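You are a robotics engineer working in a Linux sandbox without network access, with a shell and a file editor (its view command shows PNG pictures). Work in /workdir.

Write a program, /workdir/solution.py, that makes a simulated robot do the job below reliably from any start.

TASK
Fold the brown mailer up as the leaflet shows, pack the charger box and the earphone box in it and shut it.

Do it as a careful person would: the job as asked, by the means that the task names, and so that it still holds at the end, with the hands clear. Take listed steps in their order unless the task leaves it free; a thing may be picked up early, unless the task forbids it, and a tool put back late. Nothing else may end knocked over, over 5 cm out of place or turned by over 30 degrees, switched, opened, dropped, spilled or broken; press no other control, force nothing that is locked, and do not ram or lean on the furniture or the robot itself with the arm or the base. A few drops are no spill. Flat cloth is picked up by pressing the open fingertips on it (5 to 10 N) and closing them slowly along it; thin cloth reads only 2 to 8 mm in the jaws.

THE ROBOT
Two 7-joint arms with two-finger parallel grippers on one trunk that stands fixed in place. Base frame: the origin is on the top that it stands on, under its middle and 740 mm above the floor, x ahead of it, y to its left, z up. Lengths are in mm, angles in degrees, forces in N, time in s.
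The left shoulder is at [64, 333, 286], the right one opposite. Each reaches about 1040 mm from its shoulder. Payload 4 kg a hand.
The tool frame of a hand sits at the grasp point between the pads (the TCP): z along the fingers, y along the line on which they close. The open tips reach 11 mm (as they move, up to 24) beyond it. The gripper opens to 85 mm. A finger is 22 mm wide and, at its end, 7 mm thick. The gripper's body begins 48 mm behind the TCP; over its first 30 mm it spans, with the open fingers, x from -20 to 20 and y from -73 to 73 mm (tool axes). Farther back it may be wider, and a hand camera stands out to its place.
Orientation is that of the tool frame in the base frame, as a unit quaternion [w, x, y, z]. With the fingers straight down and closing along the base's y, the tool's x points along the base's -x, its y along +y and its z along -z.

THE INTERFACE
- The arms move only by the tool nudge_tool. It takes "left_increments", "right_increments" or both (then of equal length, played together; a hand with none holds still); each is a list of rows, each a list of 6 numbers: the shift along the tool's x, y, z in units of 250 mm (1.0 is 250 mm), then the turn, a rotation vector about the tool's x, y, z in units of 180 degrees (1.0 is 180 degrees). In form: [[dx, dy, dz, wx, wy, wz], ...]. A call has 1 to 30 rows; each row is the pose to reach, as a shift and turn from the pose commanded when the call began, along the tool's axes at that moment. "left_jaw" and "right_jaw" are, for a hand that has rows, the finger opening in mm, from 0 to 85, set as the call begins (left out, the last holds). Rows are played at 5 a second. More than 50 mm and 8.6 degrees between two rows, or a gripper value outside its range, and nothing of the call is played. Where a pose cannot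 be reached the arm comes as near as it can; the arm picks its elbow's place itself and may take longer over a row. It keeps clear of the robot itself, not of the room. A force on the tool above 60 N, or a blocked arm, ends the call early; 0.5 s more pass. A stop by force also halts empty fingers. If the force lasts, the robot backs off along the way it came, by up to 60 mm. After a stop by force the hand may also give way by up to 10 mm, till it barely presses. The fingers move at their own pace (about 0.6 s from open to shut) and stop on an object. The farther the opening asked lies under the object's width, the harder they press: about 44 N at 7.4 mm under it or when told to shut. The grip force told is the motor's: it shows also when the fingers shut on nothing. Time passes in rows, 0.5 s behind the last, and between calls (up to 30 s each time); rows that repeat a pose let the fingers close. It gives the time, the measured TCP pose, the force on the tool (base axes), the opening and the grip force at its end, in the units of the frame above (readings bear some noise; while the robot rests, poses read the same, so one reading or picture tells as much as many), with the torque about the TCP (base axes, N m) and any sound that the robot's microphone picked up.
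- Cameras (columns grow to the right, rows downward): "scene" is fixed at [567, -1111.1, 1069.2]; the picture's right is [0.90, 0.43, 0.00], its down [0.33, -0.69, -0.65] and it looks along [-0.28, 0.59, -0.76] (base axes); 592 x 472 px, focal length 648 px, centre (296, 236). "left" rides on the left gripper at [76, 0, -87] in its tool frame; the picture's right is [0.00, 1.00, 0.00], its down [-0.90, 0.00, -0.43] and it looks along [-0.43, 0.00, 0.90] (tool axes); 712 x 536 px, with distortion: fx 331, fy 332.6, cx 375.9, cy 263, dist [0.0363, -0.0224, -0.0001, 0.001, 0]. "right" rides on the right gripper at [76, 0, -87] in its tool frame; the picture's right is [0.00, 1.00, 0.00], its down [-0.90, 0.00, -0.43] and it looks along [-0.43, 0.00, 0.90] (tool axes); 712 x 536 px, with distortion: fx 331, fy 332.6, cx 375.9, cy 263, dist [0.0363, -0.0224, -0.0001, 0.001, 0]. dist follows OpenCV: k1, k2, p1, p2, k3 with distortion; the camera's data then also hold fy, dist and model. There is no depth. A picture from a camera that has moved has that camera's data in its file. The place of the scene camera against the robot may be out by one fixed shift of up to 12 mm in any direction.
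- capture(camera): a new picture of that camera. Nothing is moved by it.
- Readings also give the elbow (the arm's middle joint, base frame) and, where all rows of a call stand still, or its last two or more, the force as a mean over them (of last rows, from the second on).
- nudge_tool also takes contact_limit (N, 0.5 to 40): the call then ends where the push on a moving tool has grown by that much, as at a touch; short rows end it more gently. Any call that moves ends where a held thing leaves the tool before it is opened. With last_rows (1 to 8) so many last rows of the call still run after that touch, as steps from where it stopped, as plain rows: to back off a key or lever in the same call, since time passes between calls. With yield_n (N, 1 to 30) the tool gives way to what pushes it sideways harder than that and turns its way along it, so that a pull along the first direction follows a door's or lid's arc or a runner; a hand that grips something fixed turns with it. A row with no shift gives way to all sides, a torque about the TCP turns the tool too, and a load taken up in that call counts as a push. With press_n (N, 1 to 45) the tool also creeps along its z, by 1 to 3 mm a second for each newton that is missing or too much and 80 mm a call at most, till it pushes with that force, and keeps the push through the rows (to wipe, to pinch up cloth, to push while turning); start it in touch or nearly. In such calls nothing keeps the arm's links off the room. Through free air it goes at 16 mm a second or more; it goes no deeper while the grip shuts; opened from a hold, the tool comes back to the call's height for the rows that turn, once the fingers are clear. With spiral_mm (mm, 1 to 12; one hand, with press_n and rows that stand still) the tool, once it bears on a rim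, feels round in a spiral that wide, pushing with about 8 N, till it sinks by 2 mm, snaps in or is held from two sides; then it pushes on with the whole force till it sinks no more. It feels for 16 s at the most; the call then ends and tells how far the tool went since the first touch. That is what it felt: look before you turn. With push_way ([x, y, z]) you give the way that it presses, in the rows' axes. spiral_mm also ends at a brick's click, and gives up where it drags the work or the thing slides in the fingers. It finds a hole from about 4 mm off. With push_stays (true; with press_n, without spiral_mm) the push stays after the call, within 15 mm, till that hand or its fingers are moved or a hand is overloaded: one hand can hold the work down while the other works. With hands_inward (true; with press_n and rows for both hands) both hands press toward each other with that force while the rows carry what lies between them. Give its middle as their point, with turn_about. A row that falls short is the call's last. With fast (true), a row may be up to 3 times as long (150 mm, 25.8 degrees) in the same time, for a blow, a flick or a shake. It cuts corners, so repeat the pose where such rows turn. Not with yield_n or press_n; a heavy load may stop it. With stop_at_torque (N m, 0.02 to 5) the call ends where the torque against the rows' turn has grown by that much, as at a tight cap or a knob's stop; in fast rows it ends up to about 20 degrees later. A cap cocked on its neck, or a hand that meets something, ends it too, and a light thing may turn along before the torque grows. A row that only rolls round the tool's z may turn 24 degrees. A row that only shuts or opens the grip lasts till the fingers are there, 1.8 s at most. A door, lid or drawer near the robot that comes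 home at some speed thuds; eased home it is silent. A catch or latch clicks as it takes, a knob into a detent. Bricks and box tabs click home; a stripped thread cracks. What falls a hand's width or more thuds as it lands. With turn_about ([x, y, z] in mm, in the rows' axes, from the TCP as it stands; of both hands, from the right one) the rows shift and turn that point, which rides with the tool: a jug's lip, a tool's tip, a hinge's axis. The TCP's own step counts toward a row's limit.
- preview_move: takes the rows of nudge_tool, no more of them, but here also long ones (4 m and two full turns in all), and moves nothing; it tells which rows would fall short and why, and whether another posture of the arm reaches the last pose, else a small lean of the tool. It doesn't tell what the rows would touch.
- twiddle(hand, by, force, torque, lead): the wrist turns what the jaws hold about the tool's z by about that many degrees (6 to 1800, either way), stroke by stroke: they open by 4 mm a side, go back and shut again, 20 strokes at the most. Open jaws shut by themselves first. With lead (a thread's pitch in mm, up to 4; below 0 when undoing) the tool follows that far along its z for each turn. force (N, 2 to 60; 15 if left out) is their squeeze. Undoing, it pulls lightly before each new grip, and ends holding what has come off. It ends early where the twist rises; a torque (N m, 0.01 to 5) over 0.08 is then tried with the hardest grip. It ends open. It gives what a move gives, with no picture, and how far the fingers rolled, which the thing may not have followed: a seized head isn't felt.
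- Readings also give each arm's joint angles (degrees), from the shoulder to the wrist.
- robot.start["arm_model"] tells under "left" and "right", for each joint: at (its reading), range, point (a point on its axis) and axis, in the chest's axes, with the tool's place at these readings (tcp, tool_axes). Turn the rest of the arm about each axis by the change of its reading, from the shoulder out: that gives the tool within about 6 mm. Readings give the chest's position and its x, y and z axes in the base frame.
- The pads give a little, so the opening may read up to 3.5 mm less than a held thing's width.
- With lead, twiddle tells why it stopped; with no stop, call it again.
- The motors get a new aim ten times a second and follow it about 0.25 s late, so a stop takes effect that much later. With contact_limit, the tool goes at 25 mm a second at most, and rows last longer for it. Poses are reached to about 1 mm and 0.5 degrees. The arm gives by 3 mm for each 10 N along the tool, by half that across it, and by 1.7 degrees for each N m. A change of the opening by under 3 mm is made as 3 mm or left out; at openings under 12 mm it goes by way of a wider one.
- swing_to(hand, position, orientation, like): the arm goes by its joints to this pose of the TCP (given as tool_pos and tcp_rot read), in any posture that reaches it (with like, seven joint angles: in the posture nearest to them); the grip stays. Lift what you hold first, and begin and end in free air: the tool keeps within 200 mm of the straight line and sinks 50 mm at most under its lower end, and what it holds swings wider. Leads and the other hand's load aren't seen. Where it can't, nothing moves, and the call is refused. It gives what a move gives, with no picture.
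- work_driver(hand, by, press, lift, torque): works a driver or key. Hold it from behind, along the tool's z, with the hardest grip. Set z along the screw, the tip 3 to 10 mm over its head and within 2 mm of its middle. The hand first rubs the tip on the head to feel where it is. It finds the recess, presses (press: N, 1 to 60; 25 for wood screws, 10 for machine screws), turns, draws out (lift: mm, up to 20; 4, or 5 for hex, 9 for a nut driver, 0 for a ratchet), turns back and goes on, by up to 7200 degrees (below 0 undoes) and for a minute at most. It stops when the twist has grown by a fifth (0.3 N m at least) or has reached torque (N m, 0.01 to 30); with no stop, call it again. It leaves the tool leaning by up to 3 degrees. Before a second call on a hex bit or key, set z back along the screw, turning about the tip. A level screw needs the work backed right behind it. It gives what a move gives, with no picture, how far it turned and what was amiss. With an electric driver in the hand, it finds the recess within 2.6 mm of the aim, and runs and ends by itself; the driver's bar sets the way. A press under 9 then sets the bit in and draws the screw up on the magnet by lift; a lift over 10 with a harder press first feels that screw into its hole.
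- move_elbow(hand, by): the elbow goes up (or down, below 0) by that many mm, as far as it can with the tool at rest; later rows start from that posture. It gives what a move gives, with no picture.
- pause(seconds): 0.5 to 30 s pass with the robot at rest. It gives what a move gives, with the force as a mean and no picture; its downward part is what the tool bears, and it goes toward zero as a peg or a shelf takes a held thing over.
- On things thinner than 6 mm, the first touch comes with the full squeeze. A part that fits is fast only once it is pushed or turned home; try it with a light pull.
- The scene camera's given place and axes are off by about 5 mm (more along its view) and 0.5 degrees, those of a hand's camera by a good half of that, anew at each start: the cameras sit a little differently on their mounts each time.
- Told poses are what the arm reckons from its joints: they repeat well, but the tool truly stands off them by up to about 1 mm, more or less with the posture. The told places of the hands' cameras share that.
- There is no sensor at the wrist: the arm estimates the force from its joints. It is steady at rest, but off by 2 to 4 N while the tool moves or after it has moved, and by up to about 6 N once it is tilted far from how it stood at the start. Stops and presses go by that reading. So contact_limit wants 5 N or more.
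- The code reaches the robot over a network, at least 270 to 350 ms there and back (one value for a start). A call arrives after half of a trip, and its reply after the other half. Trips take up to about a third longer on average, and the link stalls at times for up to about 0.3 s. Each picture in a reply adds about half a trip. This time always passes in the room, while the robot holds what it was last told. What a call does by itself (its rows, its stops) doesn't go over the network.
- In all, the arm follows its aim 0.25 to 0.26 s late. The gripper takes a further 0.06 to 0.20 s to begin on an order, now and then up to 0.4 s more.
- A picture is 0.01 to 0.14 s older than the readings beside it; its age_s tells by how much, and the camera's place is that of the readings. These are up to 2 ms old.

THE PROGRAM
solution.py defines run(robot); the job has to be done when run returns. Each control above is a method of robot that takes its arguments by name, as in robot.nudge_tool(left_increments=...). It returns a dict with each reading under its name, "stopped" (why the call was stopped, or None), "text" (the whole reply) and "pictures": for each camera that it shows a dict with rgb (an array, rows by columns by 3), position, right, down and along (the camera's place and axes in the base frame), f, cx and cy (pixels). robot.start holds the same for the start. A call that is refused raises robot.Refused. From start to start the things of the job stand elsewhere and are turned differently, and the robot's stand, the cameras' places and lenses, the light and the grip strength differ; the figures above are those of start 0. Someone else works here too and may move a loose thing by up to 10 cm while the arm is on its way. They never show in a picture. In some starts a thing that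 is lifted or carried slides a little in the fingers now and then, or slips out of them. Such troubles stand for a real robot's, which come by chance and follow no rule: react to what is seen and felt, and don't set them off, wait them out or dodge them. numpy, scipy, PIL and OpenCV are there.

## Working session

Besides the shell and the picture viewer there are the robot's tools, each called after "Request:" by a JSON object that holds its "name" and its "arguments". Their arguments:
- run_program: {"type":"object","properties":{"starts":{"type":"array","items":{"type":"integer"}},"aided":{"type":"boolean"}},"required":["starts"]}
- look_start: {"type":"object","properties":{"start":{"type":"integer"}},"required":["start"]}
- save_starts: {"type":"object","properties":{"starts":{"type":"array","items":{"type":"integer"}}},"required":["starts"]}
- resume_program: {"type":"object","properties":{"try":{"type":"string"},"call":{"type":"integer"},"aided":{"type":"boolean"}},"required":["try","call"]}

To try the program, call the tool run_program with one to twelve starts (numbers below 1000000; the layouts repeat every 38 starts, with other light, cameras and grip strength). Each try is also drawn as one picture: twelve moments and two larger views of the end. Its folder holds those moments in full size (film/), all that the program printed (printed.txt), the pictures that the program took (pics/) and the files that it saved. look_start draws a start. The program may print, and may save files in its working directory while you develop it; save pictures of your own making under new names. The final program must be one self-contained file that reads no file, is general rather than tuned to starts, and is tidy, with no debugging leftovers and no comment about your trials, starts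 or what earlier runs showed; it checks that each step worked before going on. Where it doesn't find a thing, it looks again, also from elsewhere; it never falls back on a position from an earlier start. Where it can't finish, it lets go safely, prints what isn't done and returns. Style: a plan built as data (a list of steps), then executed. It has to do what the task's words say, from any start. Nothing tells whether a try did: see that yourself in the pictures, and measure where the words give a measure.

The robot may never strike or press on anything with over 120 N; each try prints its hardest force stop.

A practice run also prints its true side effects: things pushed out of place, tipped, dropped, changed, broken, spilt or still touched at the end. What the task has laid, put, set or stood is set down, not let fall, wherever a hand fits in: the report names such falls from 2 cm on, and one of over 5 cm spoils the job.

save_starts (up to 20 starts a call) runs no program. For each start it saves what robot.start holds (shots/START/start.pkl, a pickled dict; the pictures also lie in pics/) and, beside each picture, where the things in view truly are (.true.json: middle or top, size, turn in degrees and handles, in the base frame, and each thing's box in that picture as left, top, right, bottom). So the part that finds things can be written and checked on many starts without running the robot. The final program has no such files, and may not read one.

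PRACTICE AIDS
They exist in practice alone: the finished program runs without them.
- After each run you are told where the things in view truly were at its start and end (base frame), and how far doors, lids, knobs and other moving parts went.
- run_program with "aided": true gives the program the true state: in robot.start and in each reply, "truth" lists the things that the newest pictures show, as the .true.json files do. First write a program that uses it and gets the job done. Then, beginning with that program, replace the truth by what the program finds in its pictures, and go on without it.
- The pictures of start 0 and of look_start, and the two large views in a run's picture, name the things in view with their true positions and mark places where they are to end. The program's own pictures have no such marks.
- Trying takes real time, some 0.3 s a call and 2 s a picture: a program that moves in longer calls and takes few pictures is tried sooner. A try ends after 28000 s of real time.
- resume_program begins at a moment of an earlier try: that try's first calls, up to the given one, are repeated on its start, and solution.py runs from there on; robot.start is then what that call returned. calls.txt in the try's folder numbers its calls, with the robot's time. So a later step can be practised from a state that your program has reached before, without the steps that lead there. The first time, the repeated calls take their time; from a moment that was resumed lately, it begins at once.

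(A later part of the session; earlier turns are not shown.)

```bash
cd /workdir; cat src/p3_steps.py
```

```text
# ---------------------------------------------------------------- the steps of the job
# All poses here are in the mailer's frame.  One hand works, the other holds the card down.

@dataclass
class Stroke:
    keys: np.ndarray
    step: float = 12.0      # mm a row
    dwell: float = 0.0      # seconds to stay at its end
    bears: float = 0.0      # the force with which it bears on an edge of the card
    toward: float = 0.0     # the heading of that force
    exact: bool = False     # whether to make up at its end for what the arms give way
    tilt: float = 0.0       # by how much the holding hand raises the mailer's right end
    presses: float = 0.0    # the force with which it presses down at its end
    grips: float = 0.0      # the least thickness of card on which the fingers have to shut
    unless: tuple = None    # a panel and an angle: once that is reached, it is left out

    def __post_init__(self):
        self.keys = np.reshape(self.keys, (-1, 7))


@dataclass
class Fold:
    """A step that folds panels: the ways to work it, and where the card may be held."""
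    name: str
    ways: list              # each a list of strokes that begins and ends in free air
    holds: np.ndarray
    sets: dict              # the angles at which it leaves its panels
    goal: dict              # for the panels to check: the least angle, and a good one
    passes: list = ()       # angles on the way, of which the holding hand keeps clear
    spare: list = ()        # panels of which the working hand keeps clear
    line: tuple = None      # the heading of its hardest push, and how far aside it may be held
    slides: float = 0.0     # how far it may draw the mailer forward
    rests: float = 0.0      # how far toward the lid the card has to rest on the table
    mishaps: list = ()      # angles that it may leave if it goes wrong
    anew: object = None     # makes the step again for the folds that a failed attempt has left

    def prepare(self, before):
        """Work out which ways go with which holds, given the folds made before."""
        self.before, self.after = before, {**before, **self.sets}
        paths = [dense(np.concatenate([s.keys for s in way]), 14, 8) for way in self.ways]
        self.samples = samples_of(paths)
        holding = hand_balls(self.holds)
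        coming = hand_balls(np.array([drawn_back(self.holds, by) for by in range(0, 81, 16)]))
        clear = np.min(
            [holding_gap(coming, self.holds, before, PANELS).min(0)]
            + [holding_gap(holding, self.holds, {**before, **angles}, PANELS)
               for angles in (self.sets, *self.passes)], 0)
        self.fits = np.array([mutual_gap(hand_balls(path)[:, None], holding).min(0)
                              for path in paths]) - ARMS_APART
        if self.spare:
            states = before, {**before, "back wall": before["back wall"] - 10}
            gaps = [[min(hand_gap(hand_balls(path), folds, self.spare).min() for folds in states)]
                    for path in paths]
            self.fits = np.minimum(self.fits, 4 * np.array(gaps) - 6)
        aside = np.zeros(self.fits.shape)
        if self.line:
            offsets = turned(self.holds - np.array([way[1].keys[0] for way in self.ways])[:, None],
                             -self.line[0])[..., 1]
            aside = np.where(pinches(self.holds), 20, 36 * np.abs(offsets) / self.line[1])
        self.fits = np.minimum(self.fits, np.minimum(5 * clear + 5, 4 * (44 - aside)))
        ways, holds = self.fits.max(1) > 0, self.fits.max(0) > 0
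        self.ways = [way for way, good in zip(self.ways, ways) if good]
        self.samples, self.holds = self.samples[ways], self.holds[holds]
        tilts = sorted({stroke.tilt for stroke in self.ways[0]}, key=abs)
        self.stances = np.stack([*(tilted(self.holds, tilt) for tilt in tilts),
                                 drawn_back(self.holds, 45)], 1)
        self.gain = max(1.0, AMPLE / self.fits.max())   # the best that there is counts as ample
        self.fits = self.gain * self.fits[ways][:, holds]
        self.awkward = 0.05 * (2 * norm(self.samples[..., LEAN_X:JAW]).min(-1)[:, None]
                               + norm(self.holds[:, LEAN_X:JAW]) + aside[ways][:, holds])

    def rooms(self, scene, places):
        return best_ways(scene, self, places)[:, 0]


ARMS_APART = 14.0
HOLD_FORCE, HOLD_OPENING = 34.0, 44.0
GRIP_HEIGHT, GRIP_OPENING = 26.0, 34.0
FRONT_BEND, FRONT_DWELL = 148.0, 12.0   # a wall bent over this far springs back to upright
BACK_BEND, BACK_DWELL = 151.5, 22.0     # the back wall needs more, for the lid weighs it back


def samples_of(paths):
    """For each path, a few poses that stand for all of it."""
    marks = [hand_balls(path)[:, [0, -1]].reshape(len(path), -1) for path in paths]
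    chosen = [[int(path[:, Z].argmin())] for path in paths]
    for _ in range(17):
        gaps = [norm(mark[:, None] - mark[some]).min(1) for mark, some in zip(marks, chosen)]
        if np.mean([gap.max() for gap in gaps]) < 58:
            break
        chosen = [some + [int(gap.argmax())] for gap, some in zip(gaps, chosen)]
    return np.array([path[sorted(some)] for path, some in zip(paths, chosen)])


def pinches(holds):
    return holds[..., JAW] == GRIP_OPENING


def backs(holds):
    return holds[..., JAW] == 0


def holding_gap(balls, holds, folds, names):
    """The gap from a holding hand to the raised panels, but for the one that it holds."""
    raised = [name for name, outline in outlines(folds).items()
              if name in names and outline[:, 2].max() > 8]
    return np.min([hand_gap(balls, folds, [name])
                   + 99 * (pinches(holds) & (name == "front wall"))
                   + 8 * (backs(holds) & (name == "back wall")) for name in raised]
                  + [np.full(balls.shape[:-2], 99.0)], 0)


def drawn_back(poses, by):
    """The same poses, drawn back along the tool."""
    poses = poses.copy()
    poses[..., :3] += by * hand_axes(poses)[..., 2, :]
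    return poses


def holds_at(spots, leans=None, opening=HOLD_OPENING):
    """Poses that set both parted fingertips on the card, with the hand leaning all ways."""
    leans = leans or [(lean, toward) for lean in (0, 16, 30)
                      for toward in range(0, 360 if lean else 180, 30)]
    return np.array([pose(u, v, 8 * sin(lean) - 1, toward + yaw, lean, toward, opening)
                     for u, v in spots for lean, toward in leans for yaw in (0, 180)])


def grips_on(name, spots, leans):
    """Poses that pinch the upright front wall or flap, leaning along it."""
    v = PANELS[name].hinge[1]
    return np.array([pose(u, v, GRIP_HEIGHT, yaw, lean, 0, GRIP_OPENING) for u in spots
                     for lean in leans for yaw in (0, 180)])


def holds_in_tray(s):
    """Pinches on the front wall, toward one end of the tray."""
    return grips_on("front wall", (0, s * 25, s * 52), s * np.array([-24, -12, 0, 12, 24, 36]))


def tilted(hold, angle):
    """A pinch on the front wall, moved so that it tips the mailer up on one end."""
    rise = (hold[..., X] + 120 * np.sign(angle)) * sin(angle)
    return shifted(hold, x=-hold[..., Z] * sin(angle), z=rise) - angle * np.eye(7)[LEAN_X]


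def pressing(hand, hold, depth):
    """The pose to ask for so that the arm, giving way by that depth, bears straight down."""
    outward = hold[:2] - SHOULDER[hand][:2]
    return shifted(hold, *(-0.3 * depth * outward / norm(outward)), -depth)


@dataclass
class Blade:
    """The shut fingers set across a crease; they touch the card with their inner edge."""
    origin: tuple           # a point of the crease
    outward: float
    camera_out: bool
    along: float            # lean along the crease

    def at(self, out, z, lean=0.0):
        """The pose with that edge so far out from the crease, the hand leaning outward."""
        tilt = turned(stack(lean, self.along), self.outward)
        key = stack(0, 0, 0, self.outward + (0 if self.camera_out else 180),
                    tilt[..., 0], tilt[..., 1], 0)
        across = hand_axes(key)[..., 0, :] * (1 if self.camera_out else -1)
        edge = to_base(np.array([*self.origin, self.outward]), stack(out, 0, z))
        tip = edge + 11 * across + UP * 7 * abs(sin(self.along))
        return shifted(key, *np.moveaxis(tip, -1, 0))

    def on(self, angle, radius, lean=0.0):
        """The pose with that edge on the underside of a panel folded to that angle."""
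        return self.at(*underside(angle, radius), lean)


def underside(angle, radius):
    return (radius * cos(angle) + CARD / 2 * sin(angle),
            radius * sin(angle) + CARD / 2 * (1 - cos(angle)))


def blades(origins, outward, alongs=(-20, 0, 20)):
    return [Blade(origin, outward, camera_out, along) for origin in origins
            for camera_out in (True, False) for along in alongs]


def pick_up(name, blade, length, force):
    """Strokes that lift a flat panel by friction, let it sink back and get the fingers under."""
    turn = np.r_[0, 0, 0, 0, 1, 2, 4, np.arange(7, 39, 3.5)]
    clear = length + 10
    return [Stroke([blade.at(clear, 45), blade.at(clear, 10)], 30),
            Stroke([blade.at(clear, -1), blade.at(length, -1)], 4),
            Stroke(shifted(blade.on(turn, length), z=-1), bears=force, toward=blade.outward + 180,
                   unless=(name, 10)),
            Stroke([blade.at(clear, 16), blade.at(clear, 2), blade.at(length - 3, 2)], 10)]


def crease(name, blade, length, force, most, dwell, lean):
    """Fold a flat panel over to that angle and let it spring back."""
    rising, over = np.arange(20, 91, 10), np.linspace(90, most, 10)
    out, z = underside(rising, length)
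    back = np.linspace(most, 80, 6)
    leaning = lambda angle: lean * np.clip((angle - 80) / 50, 0, 1)
    return pick_up(name, blade, length, force) + [
        Stroke(np.r_[blade.at(out - 2, z - 14), blade.on(over, length - 13, leaning(over))],
               12, dwell, exact=True),
        Stroke(np.r_[blade.on(back, length - 13, leaning(back)),
                     [blade.at(length, length - 13), blade.at(length, length + 30)]], 18)]


def crease_step(name, length, force, spots, most, dwell, rest, goal, held):
    panel = PANELS[name]
    origins = [(u, panel.hinge[Y]) for u in spots]
    ways = [crease(name, blade, length, force, most, dwell, lean)
            for blade in blades(origins, panel.outward) for lean in (0, 18)[:1 + (most > 120)]]
    return Fold(name, ways, holds_at(held), {name: rest}, {name: goal},
                [{name: 120}, {name: most}], line=(panel.outward, 32))


def flap_step():
    return crease_step("flap", 56, 13, (-35, 0, 35), 108, 0, 55, (30, 40),
                       [(u, 145) for u in (-30, 0, 30)])


def front_step():
    step = crease_step("front wall", 62.5, 14, (-60, -32, 32, 60), FRONT_BEND, FRONT_DWELL, 90,
                       (65, 80), [(u, 25) for u in (-60, -30, 0, 30, 60)])
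    step.sets.update({f"{side} front ear": -15 for side in SIDES})
    return step


def holds_on_sides():
    """Holds on the flat side panels, beyond the sweep of the wings."""
    return np.concatenate([
        holds_at([(s * 168, 0), (s * 188, 0)], [(0, 0)] + [
            (lean, 90 - 90 * s + turn) for lean in (14, 28) for turn in (-45, 0, 45)], 62)
        for s in SIDES.values()])


def raise_step(folds=FLAT):
    """Draw the lid up by its flap, so that the back wall stays raised."""
    ways, raised = [], folds["back wall"]
    for s, along, yaw in itertools.product(SIDES.values(), (-24, -12, 0, 12), (0, 180)):
        def grip(angle, jaw=0.0):
            lean = -0.25 * np.asarray(angle, float)
            return stack(s * 50, 56.5 + 171.5 * cos(angle) + GRIP_HEIGHT * sin(lean),
                         171.5 * sin(angle) + GRIP_HEIGHT * cos(lean), yaw, s * along, lean, jaw)
        start, end = grip(raised, GRIP_OPENING), grip(50, GRIP_OPENING)
        edge = shifted(drawn_back(start, 16), y=28)
        ways.append([Stroke([drawn_back(edge, 42), edge, start], 15), Stroke(grip(raised)),
                     Stroke(grip(np.linspace(raised + 8, 98, 11)), 14, 4),
                     Stroke(grip([82, 66, 50]), 20), Stroke(end), Stroke(drawn_back(end, 60), 20)])
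    return Fold("lid", ways, holds_on_sides(), {"back wall": 48, "flap": 45},
                {"back wall": (30, 36)}, [{"back wall": 98}], line=(90, 135), rests=175,
                anew=raise_step)


def back_step():
    """Get behind the back wall and push it over, lid and all."""
    turn = np.linspace(75, BACK_BEND, 10)
    push, radial = stack(0, -sin(turn), cos(turn)), stack(0, cos(turn), sin(turn))
    ways = []
    for s, along, yaw in itertools.product(SIDES.values(), (-24, -12, 0, 12), (0, 180)):
        arc = stack(0, 0, 0, yaw, s * along, np.interp(turn, (85, BACK_BEND), (34, 10)), 0)
        arc = touching(arc, [s * 72, 56.5, CARD / 2] + 52 * radial, push)
        behind = shifted(arc[0], y=62, z=-26)
        ways.append([Stroke([shifted(behind, y=45, z=45), behind], 25),
                     Stroke(arc, 12, BACK_DWELL, exact=True),
                     Stroke([*arc[::-1], shifted(arc[0], y=30, z=45)], 16)])
    sets = {"back wall": 90, **{f"{side} back ear": -15 for side in SIDES}}
    return Fold("back wall", ways, holds_on_sides(), sets, {"back wall": (70, 80)},
                [{"back wall": angle} for angle in (70, 110, 130, BACK_BEND)], line=(90, 120))


FINGERS = np.array([(x, y, h) for x in (-11, 11) for y, h in
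                    ((7, 0), (-7, 0), (13, 6), (-13, 6), (13, 30), (-13, 30))], float)


def touching(poses, spots, ways):
    """These poses, moved so that the shut fingers push the card that way at those spots."""
    width = (FINGERS @ hand_axes(poses) * ways[..., None, :]).sum(-1).max(-1) + CARD / 2
    poses[..., :3] = spots - ways * width[..., None]
    return poses


def swing_step(name, radius, height, dwell, goal, spare):
    """Push an ear or a wing round its upright crease."""
    hinge = PANELS[name].hinge
    s, e = np.sign(hinge[X]), -1 if "front" in name else 1
    turn = np.r_[0, 0, np.arange(30, 150, 20), 162]
    radius = np.interp(turn, (0, 90), (radius + 7, radius))
    push = stack(-s * sin(turn), -e * cos(turn), 0)
    spot = stack(hinge[X] + s * radius * cos(turn), e * (56.5 - radius * sin(turn)), height)
    spot[0] -= 34 * push[0]
    out, along = 90 - 90 * s, -90 * e
    swing = lambda share: np.interp(turn, (20, 150), (out, out + share * wrap(along - out)))
    leans = [(0, 0), (18, out), (18, 90), (18, -90), (20, swing(1)), (28, swing(1))]
    arcs = [pose(0 * turn, 0, 0, yaw, lean, toward)
            for yaw in range(0, 360, 45) for lean, toward in leans]
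    arcs += [pose(0, 0, 0, swing(roll) + yaw, np.interp(turn, (30, 110), leans), swing(share))
             for leans in ((30, 24), (38, 26), (45, 32)) for share in (0.75, 1)
             for roll in (0.5, 1) for yaw in (-25, 0, 25)]
    ways = []
    for arc in arcs:
        arc = touching(arc, spot, push)
        away = shifted(arc[4], s * 8)
        ways.append([Stroke([drawn_back(arc[0], 65), arc[0]], 30), Stroke(arc, 12, dwell),
                     Stroke([*arc[:4:-1], away, drawn_back(away, 65)], 20)])
    return Fold(name, ways, holds_in_tray(-s), {name: 90}, {name: goal}, spare=spare)


def ear_step(side, end):
    return swing_step(f"{side} {end} ear", 36, {"front": 27, "back": 16}[end], 2, (55, 70),
                      ["lid", "flap", f"{side} wing"])


def wing_step(side):
    return swing_step(f"{side} wing", 42, 116, 8, (70, 82), ["lid", "flap"])


@dataclass
class Roller:
    """The hand as it works on one side, leaning forward to keep clear of the lid."""
    s: int
    yaw: float
    forward: float

    def shut(self, *path):
        """Poses of the shut fingers: u, z and the lean outward."""
        u, z, out = np.array(path, float).T
        v = np.interp(z, (30, 70), (-6, -26))
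        return stack(self.s * u, v, z + 11 * sin(self.forward) - 2, self.yaw, self.s * out,
                     -self.forward, 0)

    def astride(self, *path):
        """Poses of the parted fingers: the outer tip's u and z, the lean, the opening."""
        u, z, out, jaw = np.array(path, float).T
        keys = self.shut(*zip(u - jaw / 2 * cos(out), z + jaw / 2 * sin(out), out))
        return drawn_back(with_jaw(keys, jaw), -shortfall(jaw)[:, None])

    def upright(self):
        """Strokes that set the lid upright by its wing, first from before, then from behind.

        If it leans forward, the wing bars the side; if backward, the back ear stands too high.
        """
        def by_wing(*path):
            u, v = np.array(path, float).T
            return pose(self.s * u, v, 128, self.yaw, 28, 90 - 90 * self.s)
        return [Stroke(by_wing((205, 20), (135, 20), (120, 34), (120, 49)), 22),
                Stroke(by_wing((135, 34), (190, 40), (205, 110), (150, 140), (120, 126)), 28),
                Stroke(by_wing((120, 71)), 14, 3),
                Stroke(by_wing((120, 88), (205, 90), (205, 20)), 26)]

    def crease(self, lean):
        """Get under the side while the other hand tips it up, and bend it over the ears."""
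        return self.upright() + [
            Stroke(self.shut((275, 70, lean), (262, 7, lean)), 25),
            Stroke(self.shut((229, 7, lean), (227, 18, lean)), 10, tilt=6.5 * self.s),
            Stroke(self.shut((208, 38, lean), (158, 90, lean), (125, 101, 18), (94, 102, 14),
                             (69, 92, 6), (54, 72, 0), (50, 54, 0), (49, 31, 0), (54, 19, 0)),
                   12, 3),
            Stroke(self.shut((48, 34, 0), (48, 70, 0), (70, 100, 8), (120, 112, 18),
                             (165, 115, 30)), 22)]

    def lock(self):
        """Squeeze the creased side, draw its inner wall down and press the tabs home."""
        top = self.shut((94, 80, 0), (94, 69, 0))
        sliding = with_jaw(self.shut((95.5, 17, 0), (95.5, 0, 0)), 5)
        return self.upright() + [
            Stroke(self.astride((189, 98, 35, 53))),
            Stroke(self.astride((151, 43, 35, 53), (128, 48, 30, 53), (112, 48, 22, 53),
                                (102, 46, 12, 53), (101, 25, 0, 53), (101, 15, 0, 53),
                                (101, 15, 0, 38), (101, 15, 0, 24)), 11),
            Stroke(sliding[0], grips=2.5 * CARD), Stroke(sliding[1], 3),
            Stroke(self.astride((110, 12, 0, 30), (110, 82, 0, 30)), 16),
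            Stroke(top, 6, presses=34), Stroke(drawn_back(top[-1], 50), 20)]


def side_steps(side):
    """Fold in a side's ears, crease the side and lock it."""
    s, spare = SIDES[side], ["front wall", "lid", "flap"]
    rollers = [Roller(s, yaw, forward) for yaw, forward in ((-90, 14), (-90, 22), (90, 30))]
    outer, top, inner = (f"{side} {part}" for part in ("outer wall", "wall top", "inner wall"))
    return [
        ear_step(side, "back"), ear_step(side, "front"),
        Fold(f"{side} outer wall", [roller.crease(lean) for roller in rollers for lean in (18, 26)],
             holds_in_tray(-s), {outer: 43, top: 50, inner: 27}, {outer: (22, 30)}, spare=spare),
        Fold(f"{side} inner wall", [roller.lock() for roller in rollers],
             holds_in_tray(-s), {outer: 90, top: 93, inner: 86}, {outer: (78, 78)}, spare=spare,
             mishaps=[{outer: 48, top: 45, inner: 60}])]


def shortfall(opening):
    """By how much parted fingertips fall short of shut ones."""
    return 13 * (opening / 85) ** 2.2


def backstops():
    """Poses that set the shut fingers behind the back wall."""
    leans = [(lean, toward) for lean in (26, 38) for toward in range(30, 151, 30)]
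    keys = np.array([pose(u, 0, 0, yaw, *lean) for u in (-50, 0, 50) for lean in leans
                     for yaw in range(0, 360, 45)])
    return touching(keys, stack(keys[:, X], 57, 42), np.array([[0.0, -1.0, 0.0]]))


def on_lid(lid, radius):
    """The v and z of the lid's outer face at that distance from its crease."""
    return stack(56.5 - radius * sin(lid) + CARD / 2 * cos(lid),
                 64.4 + radius * cos(lid) + CARD / 2 * sin(lid))


def shut_step(folds=FLAT):
    """Set the fingers astride the lid and its flap, tuck that in and press the lid home."""
    opening, lid, flap = 60.0, min(folds["lid"], 48), max(folds["flap"], 45)
    lids = np.r_[lid, np.linspace(lid, 54, 7), 59, 66]
    total = lids + np.r_[flap, np.interp(range(7), (0, 1, 3, 6), (flap, 68, 94, 121)), 121, 117]
    outer = stack(cos(total), sin(total))
    front = (on_lid(lids, 109.5) - CARD / 2 * stack(cos(lids), sin(lids))
             + 41 * turned(outer, 90) + CARD / 2 * outer)
    front[0] += 30 * outer[0]
    under = ((on_lid(lids, 0) - front) * stack(cos(lids), sin(lids))).sum(-1)
    lean = np.maximum(lids - np.degrees(np.arccos(np.clip(under / opening, -1, 1))), -8)
    rear = np.r_[front + opening * stack(cos(lean), sin(lean)),
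                 on_lid(np.array([69, 75, 83, 91.5]), np.array([70, 80, 80, 80]))]
    lean = np.r_[lean, 6, 4, 2, 0]
    middle = rear - opening / 2 * stack(cos(lean), sin(lean))
    ways = []
    for u, along, yaw in itertools.product((-40, 0, 40), (-14, 0, 14), (0, 180)):
        rise = 11 * abs(sin(along))
        keys = stack(u, middle[:, 0], middle[:, 1] + rise, yaw, along, -lean, opening)
        keys = drawn_back(keys, -shortfall(opening))
        top = stack(u, -50, 66 + rise, yaw, along, 0, 0)
        ways.append([Stroke([drawn_back(keys[0], 30), keys[0]], 25), Stroke(keys[1:-6], 10),
                     Stroke(keys[-6:], 7, 8, exact=True),
                     Stroke(shifted(keys[-1], y=-20, z=75), 12), Stroke(shifted(top, z=65), 6),
                     Stroke(top, 6, 12, presses=16), Stroke(shifted(top, z=120), 14)])
    return Fold("shut", ways, backstops(), {"lid": 90, "flap": 90},
                {"lid": (80, 84), "flap": (76, 76)}, line=(90, 30), slides=35,
                mishaps=[{"lid": 20, "flap": 70}, {"lid": 85, "flap": 60}], anew=shut_step)


BOX_OPENING = 74.0
BOX_GRIPS = np.array([stack(along, 0, 5 + 0.3 * abs(side), yaw, lean, side, BOX_OPENING)
                      for along in (0, -14, 14, -27, 27) for lean in (0, -12, 12, -24, 24, -36, 36)
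                      for side in (0, -10, 10) for yaw in (0, 180)])
LEVEL = np.array([1, 1, 1, 1, 1, 0, 1])     # a box that is gripped aslant comes to sit square
LOAD_RADIUS = 11.0


def load_of(name, grip):
    """Points all round a held box, along the hand's axes."""
    half = BOXES[name] / 2 - [7, 7, 0]
    points = np.array([(x, y, 1) for x in np.linspace(-1, 1, 5) for y in (-1, 0, 1)]) * half
    return (points - grip[:3]) @ hand_axes(grip).T


class Pack:
    """A step that sets a box down in the tray, lengthwise from front to back."""
    grips = np.array([pose(along, 0, 5.5, 0, lean, 0, BOX_OPENING)
                      for along, lean in ((0, 25), (-3, 29), (5, 20))])
    anew = None

    def __init__(self, name, u, aside=None):
        self.name, self.u, self.aside = name, u, aside

    def strokes(self, grip):
        """Lower the box, let it go and, if another is to follow, push it aside."""
        width = BOXES[self.name][1]
        down = with_jaw(shifted(placed(np.array([self.u, 0.0, -90.0]), grip), z=CARD), 0)
        over, home = shifted(down, y=-3, z=76), shifted(down, y=6)
        free = with_jaw(home, width + 8)
        way = [Stroke([shifted(over, y=-50, z=6), over], 15),
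               Stroke([shifted(down, y=-3, z=45), shifted(down, z=8), down, home], 7),
               Stroke(free), Stroke(shifted(free, y=-8, z=32), 12)]
        if self.aside:
            start, end = (shifted(down, edge - width / 2 - 13 - self.u, 3)
                          for edge in (self.u - 7, self.aside))
            way += [Stroke([shifted(start, z=26), start, end, shifted(end, -8)], 8)]
        last = way[-1].keys[-1]
        return way + [Stroke([shifted(last, y=-12, z=45), shifted(last, y=-60, z=95)], 20)]

    def prepare(self, before):
        self.before = self.after = before
        paths = [dense(np.concatenate([s.keys for s in self.strokes(grip)]), 14, 8)
                 for grip in self.grips]
        self.samples = samples_of(paths)

    def in_tray(self, scene, places):
        """At each place of the mailer, the room that each hand has in the tray with each grip."""
        rooms = np.array([scene.reach(hand, placed(places[:, None, None], self.samples))[1].min(-1)
                          for hand in HANDS]).swapaxes(0, 1)
        lying = lying_room(scene, places, card_points(self.before), FLOOR_CORNERS)
        return np.minimum(rooms, np.minimum(2 * lying + 6, AMPLE)[:, None, None]) - [0, 1, 2]

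    def rooms(self, scene, places):
        rooms = in_chunks(lambda some: self.in_tray(scene, some), places, 500)
        if self.name in scene.boxes:
            taking = np.array([packing_room(scene, hand, self.name).max(0) for hand in HANDS])
            rooms = np.minimum(rooms, taking) if taking.max() > 0 else rooms
        return rooms.max((1, 2))


def make_plan(scene):
    """The steps of the job.  First comes whichever edge is easier to raise: it is the handle."""
    edges = [flap_step(), front_step()]
    for step in edges:
        step.prepare(FLAT)
    flap, front = (plan_shove(scene, step)[0] for step in edges)
    steps = [
        *([front_step(), flap_step()] if front < flap else [flap_step(), front_step()]),
        raise_step(), back_step(), *side_steps("right"), *side_steps("left"),
        wing_step("left"), wing_step("right"),
        Pack("charger box", 24, aside=48), Pack("earphone box", -26),
        shut_step()]
    folds = FLAT
    for step in steps:
        step.prepare(folds)
        folds = step.after
    return steps
```

```bash
cd /workdir; cat src/p6_job.py
```

```text
# ---------------------------------------------------------------- doing the job

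SHOVE_FORCE = 16.0
MOST_LAG = 28.0             # an arm that is held farther from its aim counts as blocked
ASIDE = {hand: posture(hand, pose(150, 700 * SIGN[hand], 300, 0))[0] for hand in HANDS}


class Hands:
    """Moves the hands about the scene and holds the mailer."""

    def __init__(self, robot):
        self.arms, self.scene = Arms(robot), Scene()
        self.held = None    # the hand that holds the mailer, and its pose in the mailer's frame
        self.anchor = None  # where that hand took hold
        self.missed = False  # whether the working fingers last shut on too little card

    def holds(self, hand):
        return self.held is not None and self.held[0] == hand

    def body(self, hand):
        return posture(hand, self.arms.told[hand])[0]

    def route(self, hand, goal, load=None, wanted=None):
        return plan_route(self.scene, hand, self.arms.told[hand], goal, self.body(OTHER[hand]),
                          load, wanted)

    def follow(self, hand, route):
        """Play a route; a long swing round the arm's base is made in parts."""
        swing = np.abs(way_from_base(hand, route) - way_from_base(hand, self.arms.told[hand]))
        parts = swing // (swing.max() / (swing.max() // 65 + 1) + 1)
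        for part in np.split(route, np.flatnonzero(np.diff(parts)) + 1):
            stopped = self.arms.play({hand: part})
            if not stopped:
                self.arms.raise_elbow(hand)
            if stopped or norm((self.arms.told[hand] - part[-1])[:3]) > 10:
                raise Halt(f"the {hand} hand didn't get through: {stopped or 'it fell short'}")

    def make_room(self, hand, poses, always=False):
        """Take this hand out of the way of those poses of the other hand."""
        other = posture(OTHER[hand], np.reshape(poses, (-1, 7)))[0]
        if not always and mutual_gap(other, self.body(hand)).min() > 45:
            return
        rests = rest_poses(self.scene, hand, self.arms.told[hand])
        balls, room, _ = self.scene.reach(hand, rests)
        room = np.minimum(room, mutual_gap(balls, self.body(OTHER[hand])) - ARMS_APART)
        apart = mutual_gap(balls[:, None], other).min(-1)
        merit = (3 * np.minimum(room, 30) + 6 * np.minimum(apart, 35)
                 + np.minimum(apart, 200 if always else 90)
                 - 0.1 * norm((rests - self.arms.told[hand])[:, :4]))
        for index in [k for k in np.argsort(-merit) if room[k] > 5][:5]:
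            route = self.route(hand, rests[index])
            if route is not None:
                return self.follow(hand, route)

    def travel(self, hand, goal, load=None):
        """Go through free air; the other hand makes room if it is free to."""
        other, wanted = OTHER[hand], None
        if not self.holds(other):
            wanted = plan_route(self.scene, hand, self.arms.told[hand], goal, ASIDE[other], load)
            self.make_room(other, goal if wanted is None else wanted)
        route = self.route(hand, goal, load, wanted)
        if route is None:
            raise Halt(f"there is no clear way for the {hand} hand")
        self.follow(hand, route)

    def at(self, poses):
        return placed(self.scene.mailer, poses)

    def way_in(self, hold):
        """The poses that lead down to a hold; a pinch comes over its panel's edge."""
        if backs(hold):
            return np.array([drawn_back(shifted(hold, y=14), 70), shifted(hold, y=14), hold])
        if not pinches(hold):
            return np.array([drawn_back(hold, 80), drawn_back(hold, 8)])
        name = "front wall" if hold[Y] < 0 else "flap"
        out, z = underside(self.scene.folds[name], 58)
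        out *= np.sign(hold[Y])
        edge = shifted(drawn_back(hold, max(z - 8 - hold[Z], 1)), y=out)
        return np.array([drawn_back(edge, 42), edge, hold])

    def press(self, hand, force, touch=None):
        """Bear down from the pose of first touch till the force is there.  Returns the force."""
        touch = self.arms.told[hand] if touch is None else touch
        free, depth = self.arms.force(hand), force / 4
        for _ in range(6):
            stopped = self.arms.move(hand, pressing(hand, touch, depth), 3)
            borne, slack = (self.arms.force(hand) - free)[2], MOST_LAG - norm(self.arms.lag(hand))
            if stopped:
                depth -= 3
            elif borne > 0.87 * force or slack < 3 or depth > force + 8:
                break
            else:
                depth += min(depth * (force / max(borne, 1) - 1), force / 4, slack)
        return borne

    def take_hold(self, hand, hold):
        if self.holds(hand) and norm(self.held[1] - hold) < 1:
            return
        self.let_go()
        way = self.at(self.way_in(hold))
        self.make_room(OTHER[hand], way)
        self.travel(hand, way[0])
        self.held, self.anchor = (hand, hold), unwound(hand, self.at(hold))
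        self.arms.move(hand, way[1:], 15)
        if backs(hold):
            good = True
        elif pinches(hold):
            self.arms.move(hand, with_jaw(way[-1], 0))
            good = 0.5 < self.arms.gap(hand) < 8
            if good and hold[Y] < 0:
                self.scene.folds = {**self.scene.folds, "front wall": 90}
        else:
            good = self.press(hand, HOLD_FORCE, self.at(hold)) > HOLD_FORCE / 2
        if not good:
            raise Halt(f"the {hand} hand didn't get hold of the mailer")

    def let_go(self):
        if self.held is None:
            return
        (hand, hold), self.held = self.held, None
        if pinches(hold):
            self.arms.set_jaws(hand, hold[JAW])
        self.arms.move(hand, self.by_anchor(hold, self.way_in(hold)[::-1]), 20)

    def by_anchor(self, hold, poses):
        """Poses in the mailer's frame, counted from where that hold was taken."""
        return self.at(poses) + self.anchor - self.at(hold)

    def drag(self, hand, grip, places):
        self.take_hold(hand, grip)
        path = with_jaw(placed(places, grip), 0)
        self.make_room(OTHER[hand], path, self.arms.told[OTHER[hand]][Z] < 280)
        stopped = self.arms.move(hand, path)
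        self.anchor = with_jaw(self.arms.told[hand], grip[JAW])
        turn = self.anchor[YAW] - grip[YAW]
        self.scene.mailer = np.r_[self.anchor[:2] - turned(grip, turn), turn]
        if stopped:
            raise Halt(f"the mailer didn't come along: {stopped}")

    def shove(self, stroke):
        """Press on the flat blank and slide; it follows about half the way.  Returns the hand."""
        starts = self.at(SHOVERS)
        paths = np.array([shifted(starts, *(share * stroke[:2])) for share in np.linspace(0, 1, 5)])
        rooms = np.minimum([self.scene.reach(hand, paths)[1].min(0) for hand in HANDS], 70)
        awkward = norm(SHOVERS[:, LEAN_X:JAW]) + 0.5 * norm(SHOVERS[:, :2] - SHOVERS[0, :2])
        index, choice = np.unravel_index((rooms - awkward).argmax(), rooms.shape)
        hand, start = HANDS[index], starts[choice]
        self.let_go()
        self.make_room(OTHER[hand], paths[:, choice])
        self.travel(hand, shifted(start, z=60))
        self.arms.move(hand, shifted(start, z=6), 15)
        self.press(hand, SHOVE_FORCE, start)
        self.arms.shift(hand, stroke[:2], 10)
        self.arms.shift(hand, 100 * UP, 25)
        self.scene.mailer = self.scene.mailer + stroke / 2
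        return hand

    def lift_edge(self, hand, stroke):
        """Bear on a panel's edge, lift it and draw off.  Returns what went wrong, or None."""
        keys, toward = self.at(stroke.keys), self.scene.mailer[2] + stroke.toward
        way = stack(cos(toward), sin(toward), 0)
        stopped = self.arms.push(hand, keys, way, stroke.bears)
        beyond = (self.arms.told[hand] - keys[-1])[:3] @ way
        log('   edge beyond %.1f' % beyond, self.arms.told[hand][:3] - keys[-1][:3])
        self.arms.shift(hand, -(30 + beyond) * way, 10)
        self.arms.settle(hand)
        return stopped or ("the card's edge slipped off the fingers" if beyond > 18 else None)

    def make_up(self, hand, keys):
        """Push on till the hand is truly at the last key.  Returns what went wrong, or None."""
        way = (keys[-1] - keys[-2])[:3] / norm((keys[-1] - keys[-2])[:3])
        holder, hold = self.held
        for _ in range(3):
            given = (self.arms.measured(holder) - self.anchor) * (hold[JAW] <= GRIP_OPENING)
            short = (keys[-1] + given - self.arms.measured(hand))[:3] @ way
            log('   short %.1f' % short)
            if short > 16:
                return "the card didn't give way"
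            if short < 0.7 or self.arms.shift(hand, short * way, 8):
                break
        return None

    def strike(self, hand, strokes):
        tilt = 0.0
        for stroke in strokes:
            if stroke.unless and self.scene.folds[stroke.unless[0]] > stroke.unless[1]:
                continue
            if stroke.tilt != tilt:
                tilt, (holder, hold) = stroke.tilt, self.held
                self.arms.move(holder, with_jaw(self.by_anchor(hold, tilted(hold, tilt)), 0), 4, 2)
            if stroke.bears:
                trouble = self.lift_edge(hand, stroke)
            else:
                trouble = self.arms.move(hand, self.at(stroke.keys), stroke.step)
            if stroke.exact and not trouble:
                trouble = self.make_up(hand, self.at(stroke.keys))
            if stroke.grips and not trouble:
                self.missed = self.arms.gap(hand) < stroke.grips
                if self.missed:
                    self.arms.set_jaws(hand, GRIP_OPENING)
                    trouble = "the fingers didn't shut on the whole side"
            if trouble:
                here, clear = self.arms.told[hand], strokes[-1].keys[-1, Z]
                self.arms.move(hand, drawn_back(here, max(clear - here[Z], 60)), 15)
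                raise Halt(trouble)
            if stroke.presses:
                self.press(hand, stroke.presses)
            if stroke.dwell:
                self.arms.wait(stroke.dwell)


# The left hand's poses for a first look round, clear of whatever the room may hold.
SURVEY = [pose(330, 170, 400, -90, jaw=85), pose(360, 170, 470, 0, 25, 180, 85),
          pose(320, 170, 440, 0, 20, 0, 85), pose(300, 200, 470, 90, jaw=85)]
SOUND = 0.45                # a fit of the mailer is trusted once this share of its edges is found


class Watch(Hands):
    """Finds the things and keeps the scene up to date."""

    def __init__(self, robot):
        super().__init__(robot)
        self.eyes = Eyes(self.arms)

    def look(self, *cameras):
        return self.eyes.developed(self.eyes.capture(*cameras), self.scene)

    def free_hand(self, point):
        return min(HANDS, key=lambda hand: (self.holds(hand), norm(SHOULDER[hand][:2] - point[:2])))

    def view_from(self, hand, targets, unlike=()):
        """Take a hand to where its camera sees these groups of points.  Returns its pose."""
        told = self.arms.told
        goals = plan_views(self.scene, hand, told[hand], self.body(OTHER[hand]), targets, unlike)
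        for goal in goals[:5]:
            if norm(goal - told[hand]) < 1:
                break
            route = self.route(hand, goal)
            if route is not None:
                with suppress(Halt):    # a look from short of the goal is still a look
                    self.follow(hand, route)
                break
        return told[hand].copy()

    def card_marks(self, names=PANELS):
        shapes = outlines(self.scene.folds)
        points = np.concatenate([along_sides(shapes[name], 14)[0] for name in names])
        return to_base(self.scene.mailer, points[::len(points) // 70 + 1])

    def look_round(self):
        """Find the table, the leaflet and the blank from high up.  Returns the views."""
        arms, scene, eyes = self.arms, self.scene, self.eyes
        views = eyes.views_of(arms.robot.start)
        for count, stance in enumerate(SURVEY):
            arms.play({hand: arms.path(hand, [
                with_jaw(shifted(arms.told[hand], z=max(330 - arms.told[hand][Z], 0)), 85),
                stance * [1, SIGN[hand], 1, SIGN[hand], 1, 1, 1]]) for hand in HANDS})
            for hand in HANDS:
                arms.raise_elbow(hand)
            views += eyes.capture(*CAMERAS)
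            if count:
                eyes.balance(views)
                table = find_table(eyes.developed(views, scene))
                if table is not None:
                    scene.table, scene.leaflet = find_leaflet(views, table)
                if scene.leaflet is not None:
                    scene.mailer = find_card(eyes.developed(views, scene), FLAT, (250, 0), 620,
                                             np.arange(0, 360, 5.0))
                if scene.mailer is not None:
                    return views
        raise Halt("the table, the leaflet and the flat mailer weren't all found")

    def survey(self):
        """Find everything, and learn from close views of the blank how the cameras sit."""
        scene, views = self.scene, self.look_round()
        for hand in sorted(HANDS, key=lambda hand: SIGN[hand] * scene.mailer[1]):
            first = self.view_from(hand, [self.card_marks()])
            views += self.look(hand)
            self.view_from(hand, [self.card_marks()], [first])
            views += self.look(hand)
            if SIGN[hand] * scene.mailer[1] <= 0:
                with suppress(Halt):
                    self.make_room(hand, pose(*scene.mailer[:2], 150, 0), always=True)
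        fit = align(views, MAILER, np.r_[scene.mailer, np.zeros(len(PANELS))],
                    np.r_[10, 10, 4, np.zeros(len(PANELS))], (14, 9, 6, 4, 3, 3), CAMERAS)
        scene.mailer = fit.state[:3]
        log('calibrated', scene.mailer, fit.doubt[:3], round(fit.share(), 2), self.eyes.flaws)
        for name in reversed(BOXES):
            if not self.spot_box(views, name, np.array([200, 0]), 800):
                self.seek_box(name, scene.mailer)

    def see_mailer(self, views, guesses=({},)):
        """Bring the mailer's place and folds up to date, if the fit is sound.  Returns the fit."""
        scene = self.scene
        fit = read_card(views, scene.mailer, scene.folds, guesses)
        poor = lambda: len(fit.met) > 60 and fit.share() < 0.6
        if poor() and scene.folds["back wall"] > 20:        # the lid may have sunk or risen
            name = "lid" if scene.folds["right outer wall"] > 78 else "back wall"
            states = [{**scene.folds, name: scene.folds[name] + by} for by in (-22, -11, 11)]
            fit = max(fit, *(read_card(views, scene.mailer, folds, guesses) for folds in states),
                      key=Fit.score)
        if poor():                                          # the mailer may have been moved
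            place = find_card(views, folds_of(fit), scene.mailer, 160,
                              scene.mailer[2] + np.arange(-50, 51, 5.0))
< truncated lines 307-333 >
...iews, name, centre, reach):
        """Look for a box on the table in these views.  Returns whether it was found."""
        scene = self.scene

        def allowed(places):
            spots = places * [1, 1, 0]
            return np.min([scene.inset(spots), scene.room_gap(spots) - 20]
                          + [rod_gap(spots, a, b) - r - 15 for a, b, r in STAND[:3]]
                          + [scene.box_gap(spots, box) - 15 for box in scene.boxes if box != name]
                          + [box_gap(to_local(scene.mailer, spots), -TRAY, TRAY)], 0) > 0
        place = find_box(views, name, centre, reach, allowed)
        if place is not None:
            scene.boxes[name] = place
        return place is not None

    def spot_packed(self, views, name):
        """Look for a box in the tray in these views.  Returns whether it lies there."""
        place = find_packed(views, name, self.scene.mailer, self.scene.packed.values())
        if place is not None:
            self.scene.packed[name] = place
        return place is not None

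    def seek_box(self, name, near):
        """Look for a box all over the table, beginning near that place."""
        scene = self.scene
        scene.boxes.pop(name, None)
        spots = to_base(scene.table, lattice(TABLE - 140, (5, 3), 0))
        spots = spots[(scene.room_gap(spots) > 40) & (spots[:, 0] > -60) & (norm(spots) < 900)]
        for spot in [near * [1, 1, 0], *spots[np.argsort(norm(spots[:, :2] - near[:2]))]]:
            hand = self.free_hand(spot)
            self.view_from(hand, [spot + lattice((110, 110), (5, 5), 10)])
            views = self.look("scene", hand)
            hide_card(views, scene)
            if self.spot_box(views, name, spot, 340) or (
                    scene.folds["back wall"] > 60 and self.spot_packed(views, name)):
                return
        raise Halt(f"the {name} wasn't found")


ATTEMPTS = 5


class Job(Watch):
    """Carries out the steps, checks each and tries again where one has failed."""

    def __init__(self, robot):
        super().__init__(robot)
        self.costs = {}         # for each step, what each place of the grid would cost
        self.carried = None     # the hand that carries a box, its name, the grip, where it lay
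        self.attempts = 0       # how often the step at hand has been worked

    def grip_box(self, hand, name, grip):
        """Take a box from the table and lift it."""
        scene, expected = self.scene, self.scene.boxes[name]
        self.travel(hand, shifted(placed(expected, grip), z=70))
        sought = not self.spot_box(self.look(hand), name, expected, 170)
        if sought:
            self.seek_box(name, expected)
        change = scene.boxes.get(name, expected + 99) - expected
        change[2] = wrap(2 * change[2]) / 2
        if norm(change) > 15:
            raise Halt(f"the {name} has been moved")
        down = placed(expected + change, grip)
        above = shifted(down, z=70)
        if sought:
            self.travel(hand, above)
        self.carried = hand, name, grip, expected + change
        del scene.boxes[name]
        stopped = self.arms.move(hand, [above, shifted(down, z=25), down], 12)
        if not stopped and self.arms.lag(hand)[Z] > -3.5:
            self.arms.move(hand, with_jaw(down, 0))
        if self.has_box():
            self.arms.move(hand, with_jaw(above, 0), 15)
        if not self.has_box():
            self.arms.move(hand, [with_jaw(self.arms.told[hand], BOX_OPENING), above], 20)
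            raise Halt(f"the {hand} hand didn't get hold of the {name}")

    def has_box(self):
        hand, name = self.carried[:2]
        width = BOXES[name][1] - 1
        return self.arms.told[hand][JAW] == 0 and abs(self.arms.gap(hand) - width) < 4.5

    def carry(self, goal):
        """Take the box there and see how it sits in the fingers.  Returns the grip and views."""
        hand, name, grip, home = self.carried
        self.travel(hand, with_jaw(goal, 0), load_of(name, grip))
        if not self.has_box():
            raise Halt(f"the {hand} hand has lost the {name}")
        views, shape = self.look(hand), Held(name, self.arms.measured(hand))
        guesses = [grip + [by, 0, 0, 0, lean, 0, 0] for by in (0, -10, 10) for lean in (0, -12, 12)]
        fit = max((align(views, shape, guess, np.array([5, 1, 4, 1, 8, 1, 0]), (9, 6, 4, 3, 2))
                   for guess in guesses), key=Fit.score)
        log('   in hand', fit.state - grip, fit.doubt, round(fit.share(), 2))
        if fit.share() > 0.5:
            grip = np.where(np.abs(fit.state - grip) > 2.5 * fit.doubt + 0.5, fit.state, grip)
        self.carried = hand, name, grip, home
        axes, origin = shape.frame(grip)
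        hide(views, lattice(BOXES[name][:2] / 2 - 6, (9, 5), 10) @ axes + origin, 14)
        return grip, views

    def set_down(self, place):
        hand, name, grip, _ = self.carried
        grip, _ = self.carry(shifted(placed(place, grip * LEVEL), z=45))
        down = with_jaw(placed(place, grip * LEVEL), 0)
        if self.arms.move(hand, [shifted(down, z=12), down], 8) and not self.has_box():
            raise Halt(f"the {hand} hand has lost the {name}")
        self.arms.set_jaws(hand, BOX_OPENING)
        self.carried, self.scene.boxes[name] = None, place
        self.arms.move(hand, with_jaw(shifted(down, z=70), BOX_OPENING), 25)

    def put_back(self):
        if self.carried and self.has_box():
            self.set_down(self.carried[3])

    def can_carry(self, hand, name, taken, grip, goal):
        """Whether there is a way through the air to a box lying so, and with it to that pose."""
        others = replace(self.scene, boxes={k: v for k, v in self.scene.boxes.items() if k != name})
        up = unwound(hand, shifted(placed(taken, grip), z=70))
        legs = (self.arms.told[hand], up, None), (up, with_jaw(goal, 0), load_of(name, grip))
        return all(plan_route(others, hand, a, b, ASIDE[OTHER[hand]], load) is not None
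                   for a, b, load in legs)

    def park(self, name, choices):
        """Move a box by the first of these choices that has a clear way, if any has."""
        self.let_go()
        for hand, grip, place in choices:
            over = shifted(placed(place, grip * LEVEL), z=45)
            if self.can_carry(hand, name, self.scene.boxes[name], grip, over):
                log('   parks', name, hand, grip, place)
                self.grip_box(hand, name, grip)
                self.set_down(place)
                return True
        return False

    def clear(self, ground, steps):
        """Move the boxes that lie on that ground, or where they can't be taken for packing."""
        scene = self.scene
        for name in list(scene.boxes):
            ease = max(packing_room(scene, hand, name).max() for hand in HANDS)
            if scene.box_gap(ground, name).min() < 22 or ease < ENOUGH:
                needed = np.r_[ground, ground_needed(scene, steps, self.costs)]
                self.park(name, plan_parking(scene, name, needed))

    def make_ready(self, step, later):
        """Bring the mailer to where there is room for the step, and clear the ground for it."""
        scene, steps = self.scene, [step, *later]
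        if handles(scene.folds) and cramped(scene, step):
            costs = self.costs[step.name]
            if isinstance(step, Pack):
                costs = costs + cost_of(step.rooms(scene, GRID))
            legs = plan_drag(scene, costs)
            self.clear(trail(scene.folds, np.concatenate([leg[2] for leg in legs])), steps)
            for hand, grip, places in legs:
                log('   drag', hand, grip, places[-1])
                self.drag(hand, grip, places)
                if scene.folds["front wall"] > 40:
                    self.see_mailer(self.look("scene", hand))
                else:
                    self.let_go()       # the flap pushes the blank off as it springs back
                    self.inspect(hand)
        for _ in range(0 if handles(scene.folds) else 4):
            stroke = plan_shove(scene, step)[1]
            if stroke.any():
                log('   shove', stroke)
                self.clear(trail(scene.folds, between(scene.mailer, scene.mailer + stroke)), steps)
                self.inspect(self.shove(stroke))
            if not stroke.any() or not cramped(scene, step):
                break
        if isinstance(step, Fold):
            self.clear(footprint(step, scene.mailer) if handles(scene.folds)
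                       else ground_needed(scene, steps, self.costs), steps)

    def fold(self, step):
        scene = self.scene
        room, index, way, take = best_ways(scene, step, scene.mailer[None], self.held)[0]
        hand, strokes, hold = HANDS[int(index)], step.ways[int(way)], step.holds[int(take)]
        log(' room %.1f' % room, hand, 'hold', hold, 'way', strokes[1].keys[0])
        if room < -8:
            raise Halt("there is no room for the hands")
        step.awkward[int(way)] += 6         # should it come to another attempt, vary it
        step.awkward[:, int(take)] += 12
        self.take_hold(OTHER[hand], hold)
        self.travel(hand, self.at(strokes[0].keys[0]))
        self.confirm(self.look(*CAMERAS), 10)
        log(' work')
        self.attempts += 1
        self.strike(hand, strokes)
        scene.mailer = to_base(scene.mailer, np.array([0, -step.slides / 2, scene.mailer[2]]))
        self.check(step, hand)

    def check(self, step, hand):
        """See how far the step's panels have got."""
        guesses = [{name: step.before[name] + share * (angle - step.before[name])
                    for name, angle in step.sets.items()} for share in (1, 0.75, 0.5, 0.25, 0)]
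        self.scene.folds = {**self.scene.folds, **step.sets}
        self.inspect(hand, list(step.goal), [*guesses, *step.mishaps])

    def choose_grip(self, step):
        """The hand and grip for packing a box.  If there is none, the box is brought nearer."""
        scene, name = self.scene, step.name
        in_tray = step.in_tray(scene, scene.mailer[None])[0]
        rooms = np.minimum(in_tray[:, None], [packing_room(scene, hand, name) for hand in HANDS])
        log(' room', rooms.ravel())
        for best in np.argsort(-rooms, None)[:5]:
            index, end, choice = np.unravel_index(best, rooms.shape)
            hand, grip = HANDS[index], step.grips[choice]
            taken = scene.boxes[name] + [0, 0, 180 * end]
            if rooms.flat[best] > -4 and self.can_carry(
                    hand, name, taken, grip, self.at(step.strokes(grip)[0].keys[0])):
                scene.boxes[name] = taken
                return hand, grip
        packer = HANDS[in_tray.max(-1).argmax()]
        if not self.park(name, plan_parking(scene, name, footprint(step, scene.mailer), packer)):
            self.seek_box(name, scene.boxes[name])
        raise Halt(f"the {name} couldn't be taken where it lay")

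    def pack(self, step):
        scene, name = self.scene, step.name
        self.let_go()
        hand, meant = self.choose_grip(step)
        self.grip_box(hand, name, meant)
        grip, views = self.carry(self.at(step.strokes(meant)[0].keys[0]))
        if (np.abs(grip - meant) > [10, 9, 7, 9, 9, 9, 9]).any():
            raise Halt(f"the {name} has slid in the fingers")
        self.confirm(views + self.look("scene"), 25)
        log(' work')
        self.attempts += 1
        self.strike(hand, step.strokes(grip))
        self.carried = None
        tray = to_base(scene.mailer, lattice((70, 40), (8, 5), 24))
        self.view_from(hand, [tray, self.card_marks()])
        views = self.look("scene", hand)
        self.see_mailer(views)
        hide_card(views, scene)
        if not self.spot_packed(views, name):
            self.seek_box(name, scene.mailer)

    def recover(self, step):
        """After a mishap: free the hands, and see again where everything is."""
        self.let_go()
        self.put_back()
        if self.carried:
            (hand, name, *_), self.carried = self.carried, None
            self.seek_box(name, self.arms.told[hand][:3])
        hand = min(HANDS, key=lambda hand: norm(self.arms.told[hand][:2] - self.scene.mailer[:2]))
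        if isinstance(step, Fold) and self.attempts:
            self.check(step, hand)
        else:
            self.inspect(hand)

    def reached(self, step):
        """Whether the step is done; after two attempts the least that will do is enough."""
        if isinstance(step, Pack):
            return step.name in self.scene.packed
        return not self.missed and all(
            self.scene.folds[name] >= (good if self.attempts < 2 else least)
            for name, (least, good) in step.goal.items())

    def renewed(self, step):
        """The step, made again if a failed attempt has left its panels elsewhere."""
        if step.anew:
            folds = {**step.before, **{name: self.scene.folds[name] for name in step.sets}}
            if max(abs(folds[name] - step.before[name]) for name in step.sets) > 6:
                step = step.anew(folds)
                step.prepare(folds)
        return step

    def carry_out(self, step, later):
        self.attempts, trouble, reason = 0, None, "it didn't stay so"
        for _ in range(4 * ATTEMPTS):
            try:
                if trouble:
                    trouble = self.recover(step)
                else:
                    step = self.renewed(step) if self.attempts else step
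                    self.make_ready(step, later)
                    (self.pack if isinstance(step, Pack) else self.fold)(step)
            except Halt as mishap:
                trouble = reason = mishap
                log('HALT', mishap)
            if not trouble and self.reached(step):
                return
            if not trouble and self.attempts == ATTEMPTS:
                break
        raise Halt(reason)

    def withdraw(self):
        """Let go of everything and take both hands up and away."""
        for action in (self.let_go, self.put_back, *(partial(self.step_back, h) for h in HANDS)):
            try:
                action()
            except Halt as trouble:
                print(f"While withdrawing: {trouble}.")

    def step_back(self, hand):
        if self.scene.mailer is not None and self.arms.told[hand][Z] < 200:
            self.make_room(hand, pose(*self.scene.mailer[:2], 150, 0), always=True)


def run(robot):
    job, steps = Job(robot), None
    try:
        job.survey()
        steps = make_plan(job.scene)
        job.costs = outlook(replace(job.scene, boxes={}), steps)
        while steps:
            log('==', steps[0].name)
            job.carry_out(steps[0], steps[1:])
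            steps.pop(0)
        print("The mailer is folded, packed and shut.")
    except (Halt, robot.Refused) as trouble:
        print(f"Stopped: {trouble}.  Not done:",
              ", ".join(step.name for step in steps) if steps else "the whole job")
    job.withdraw()
```

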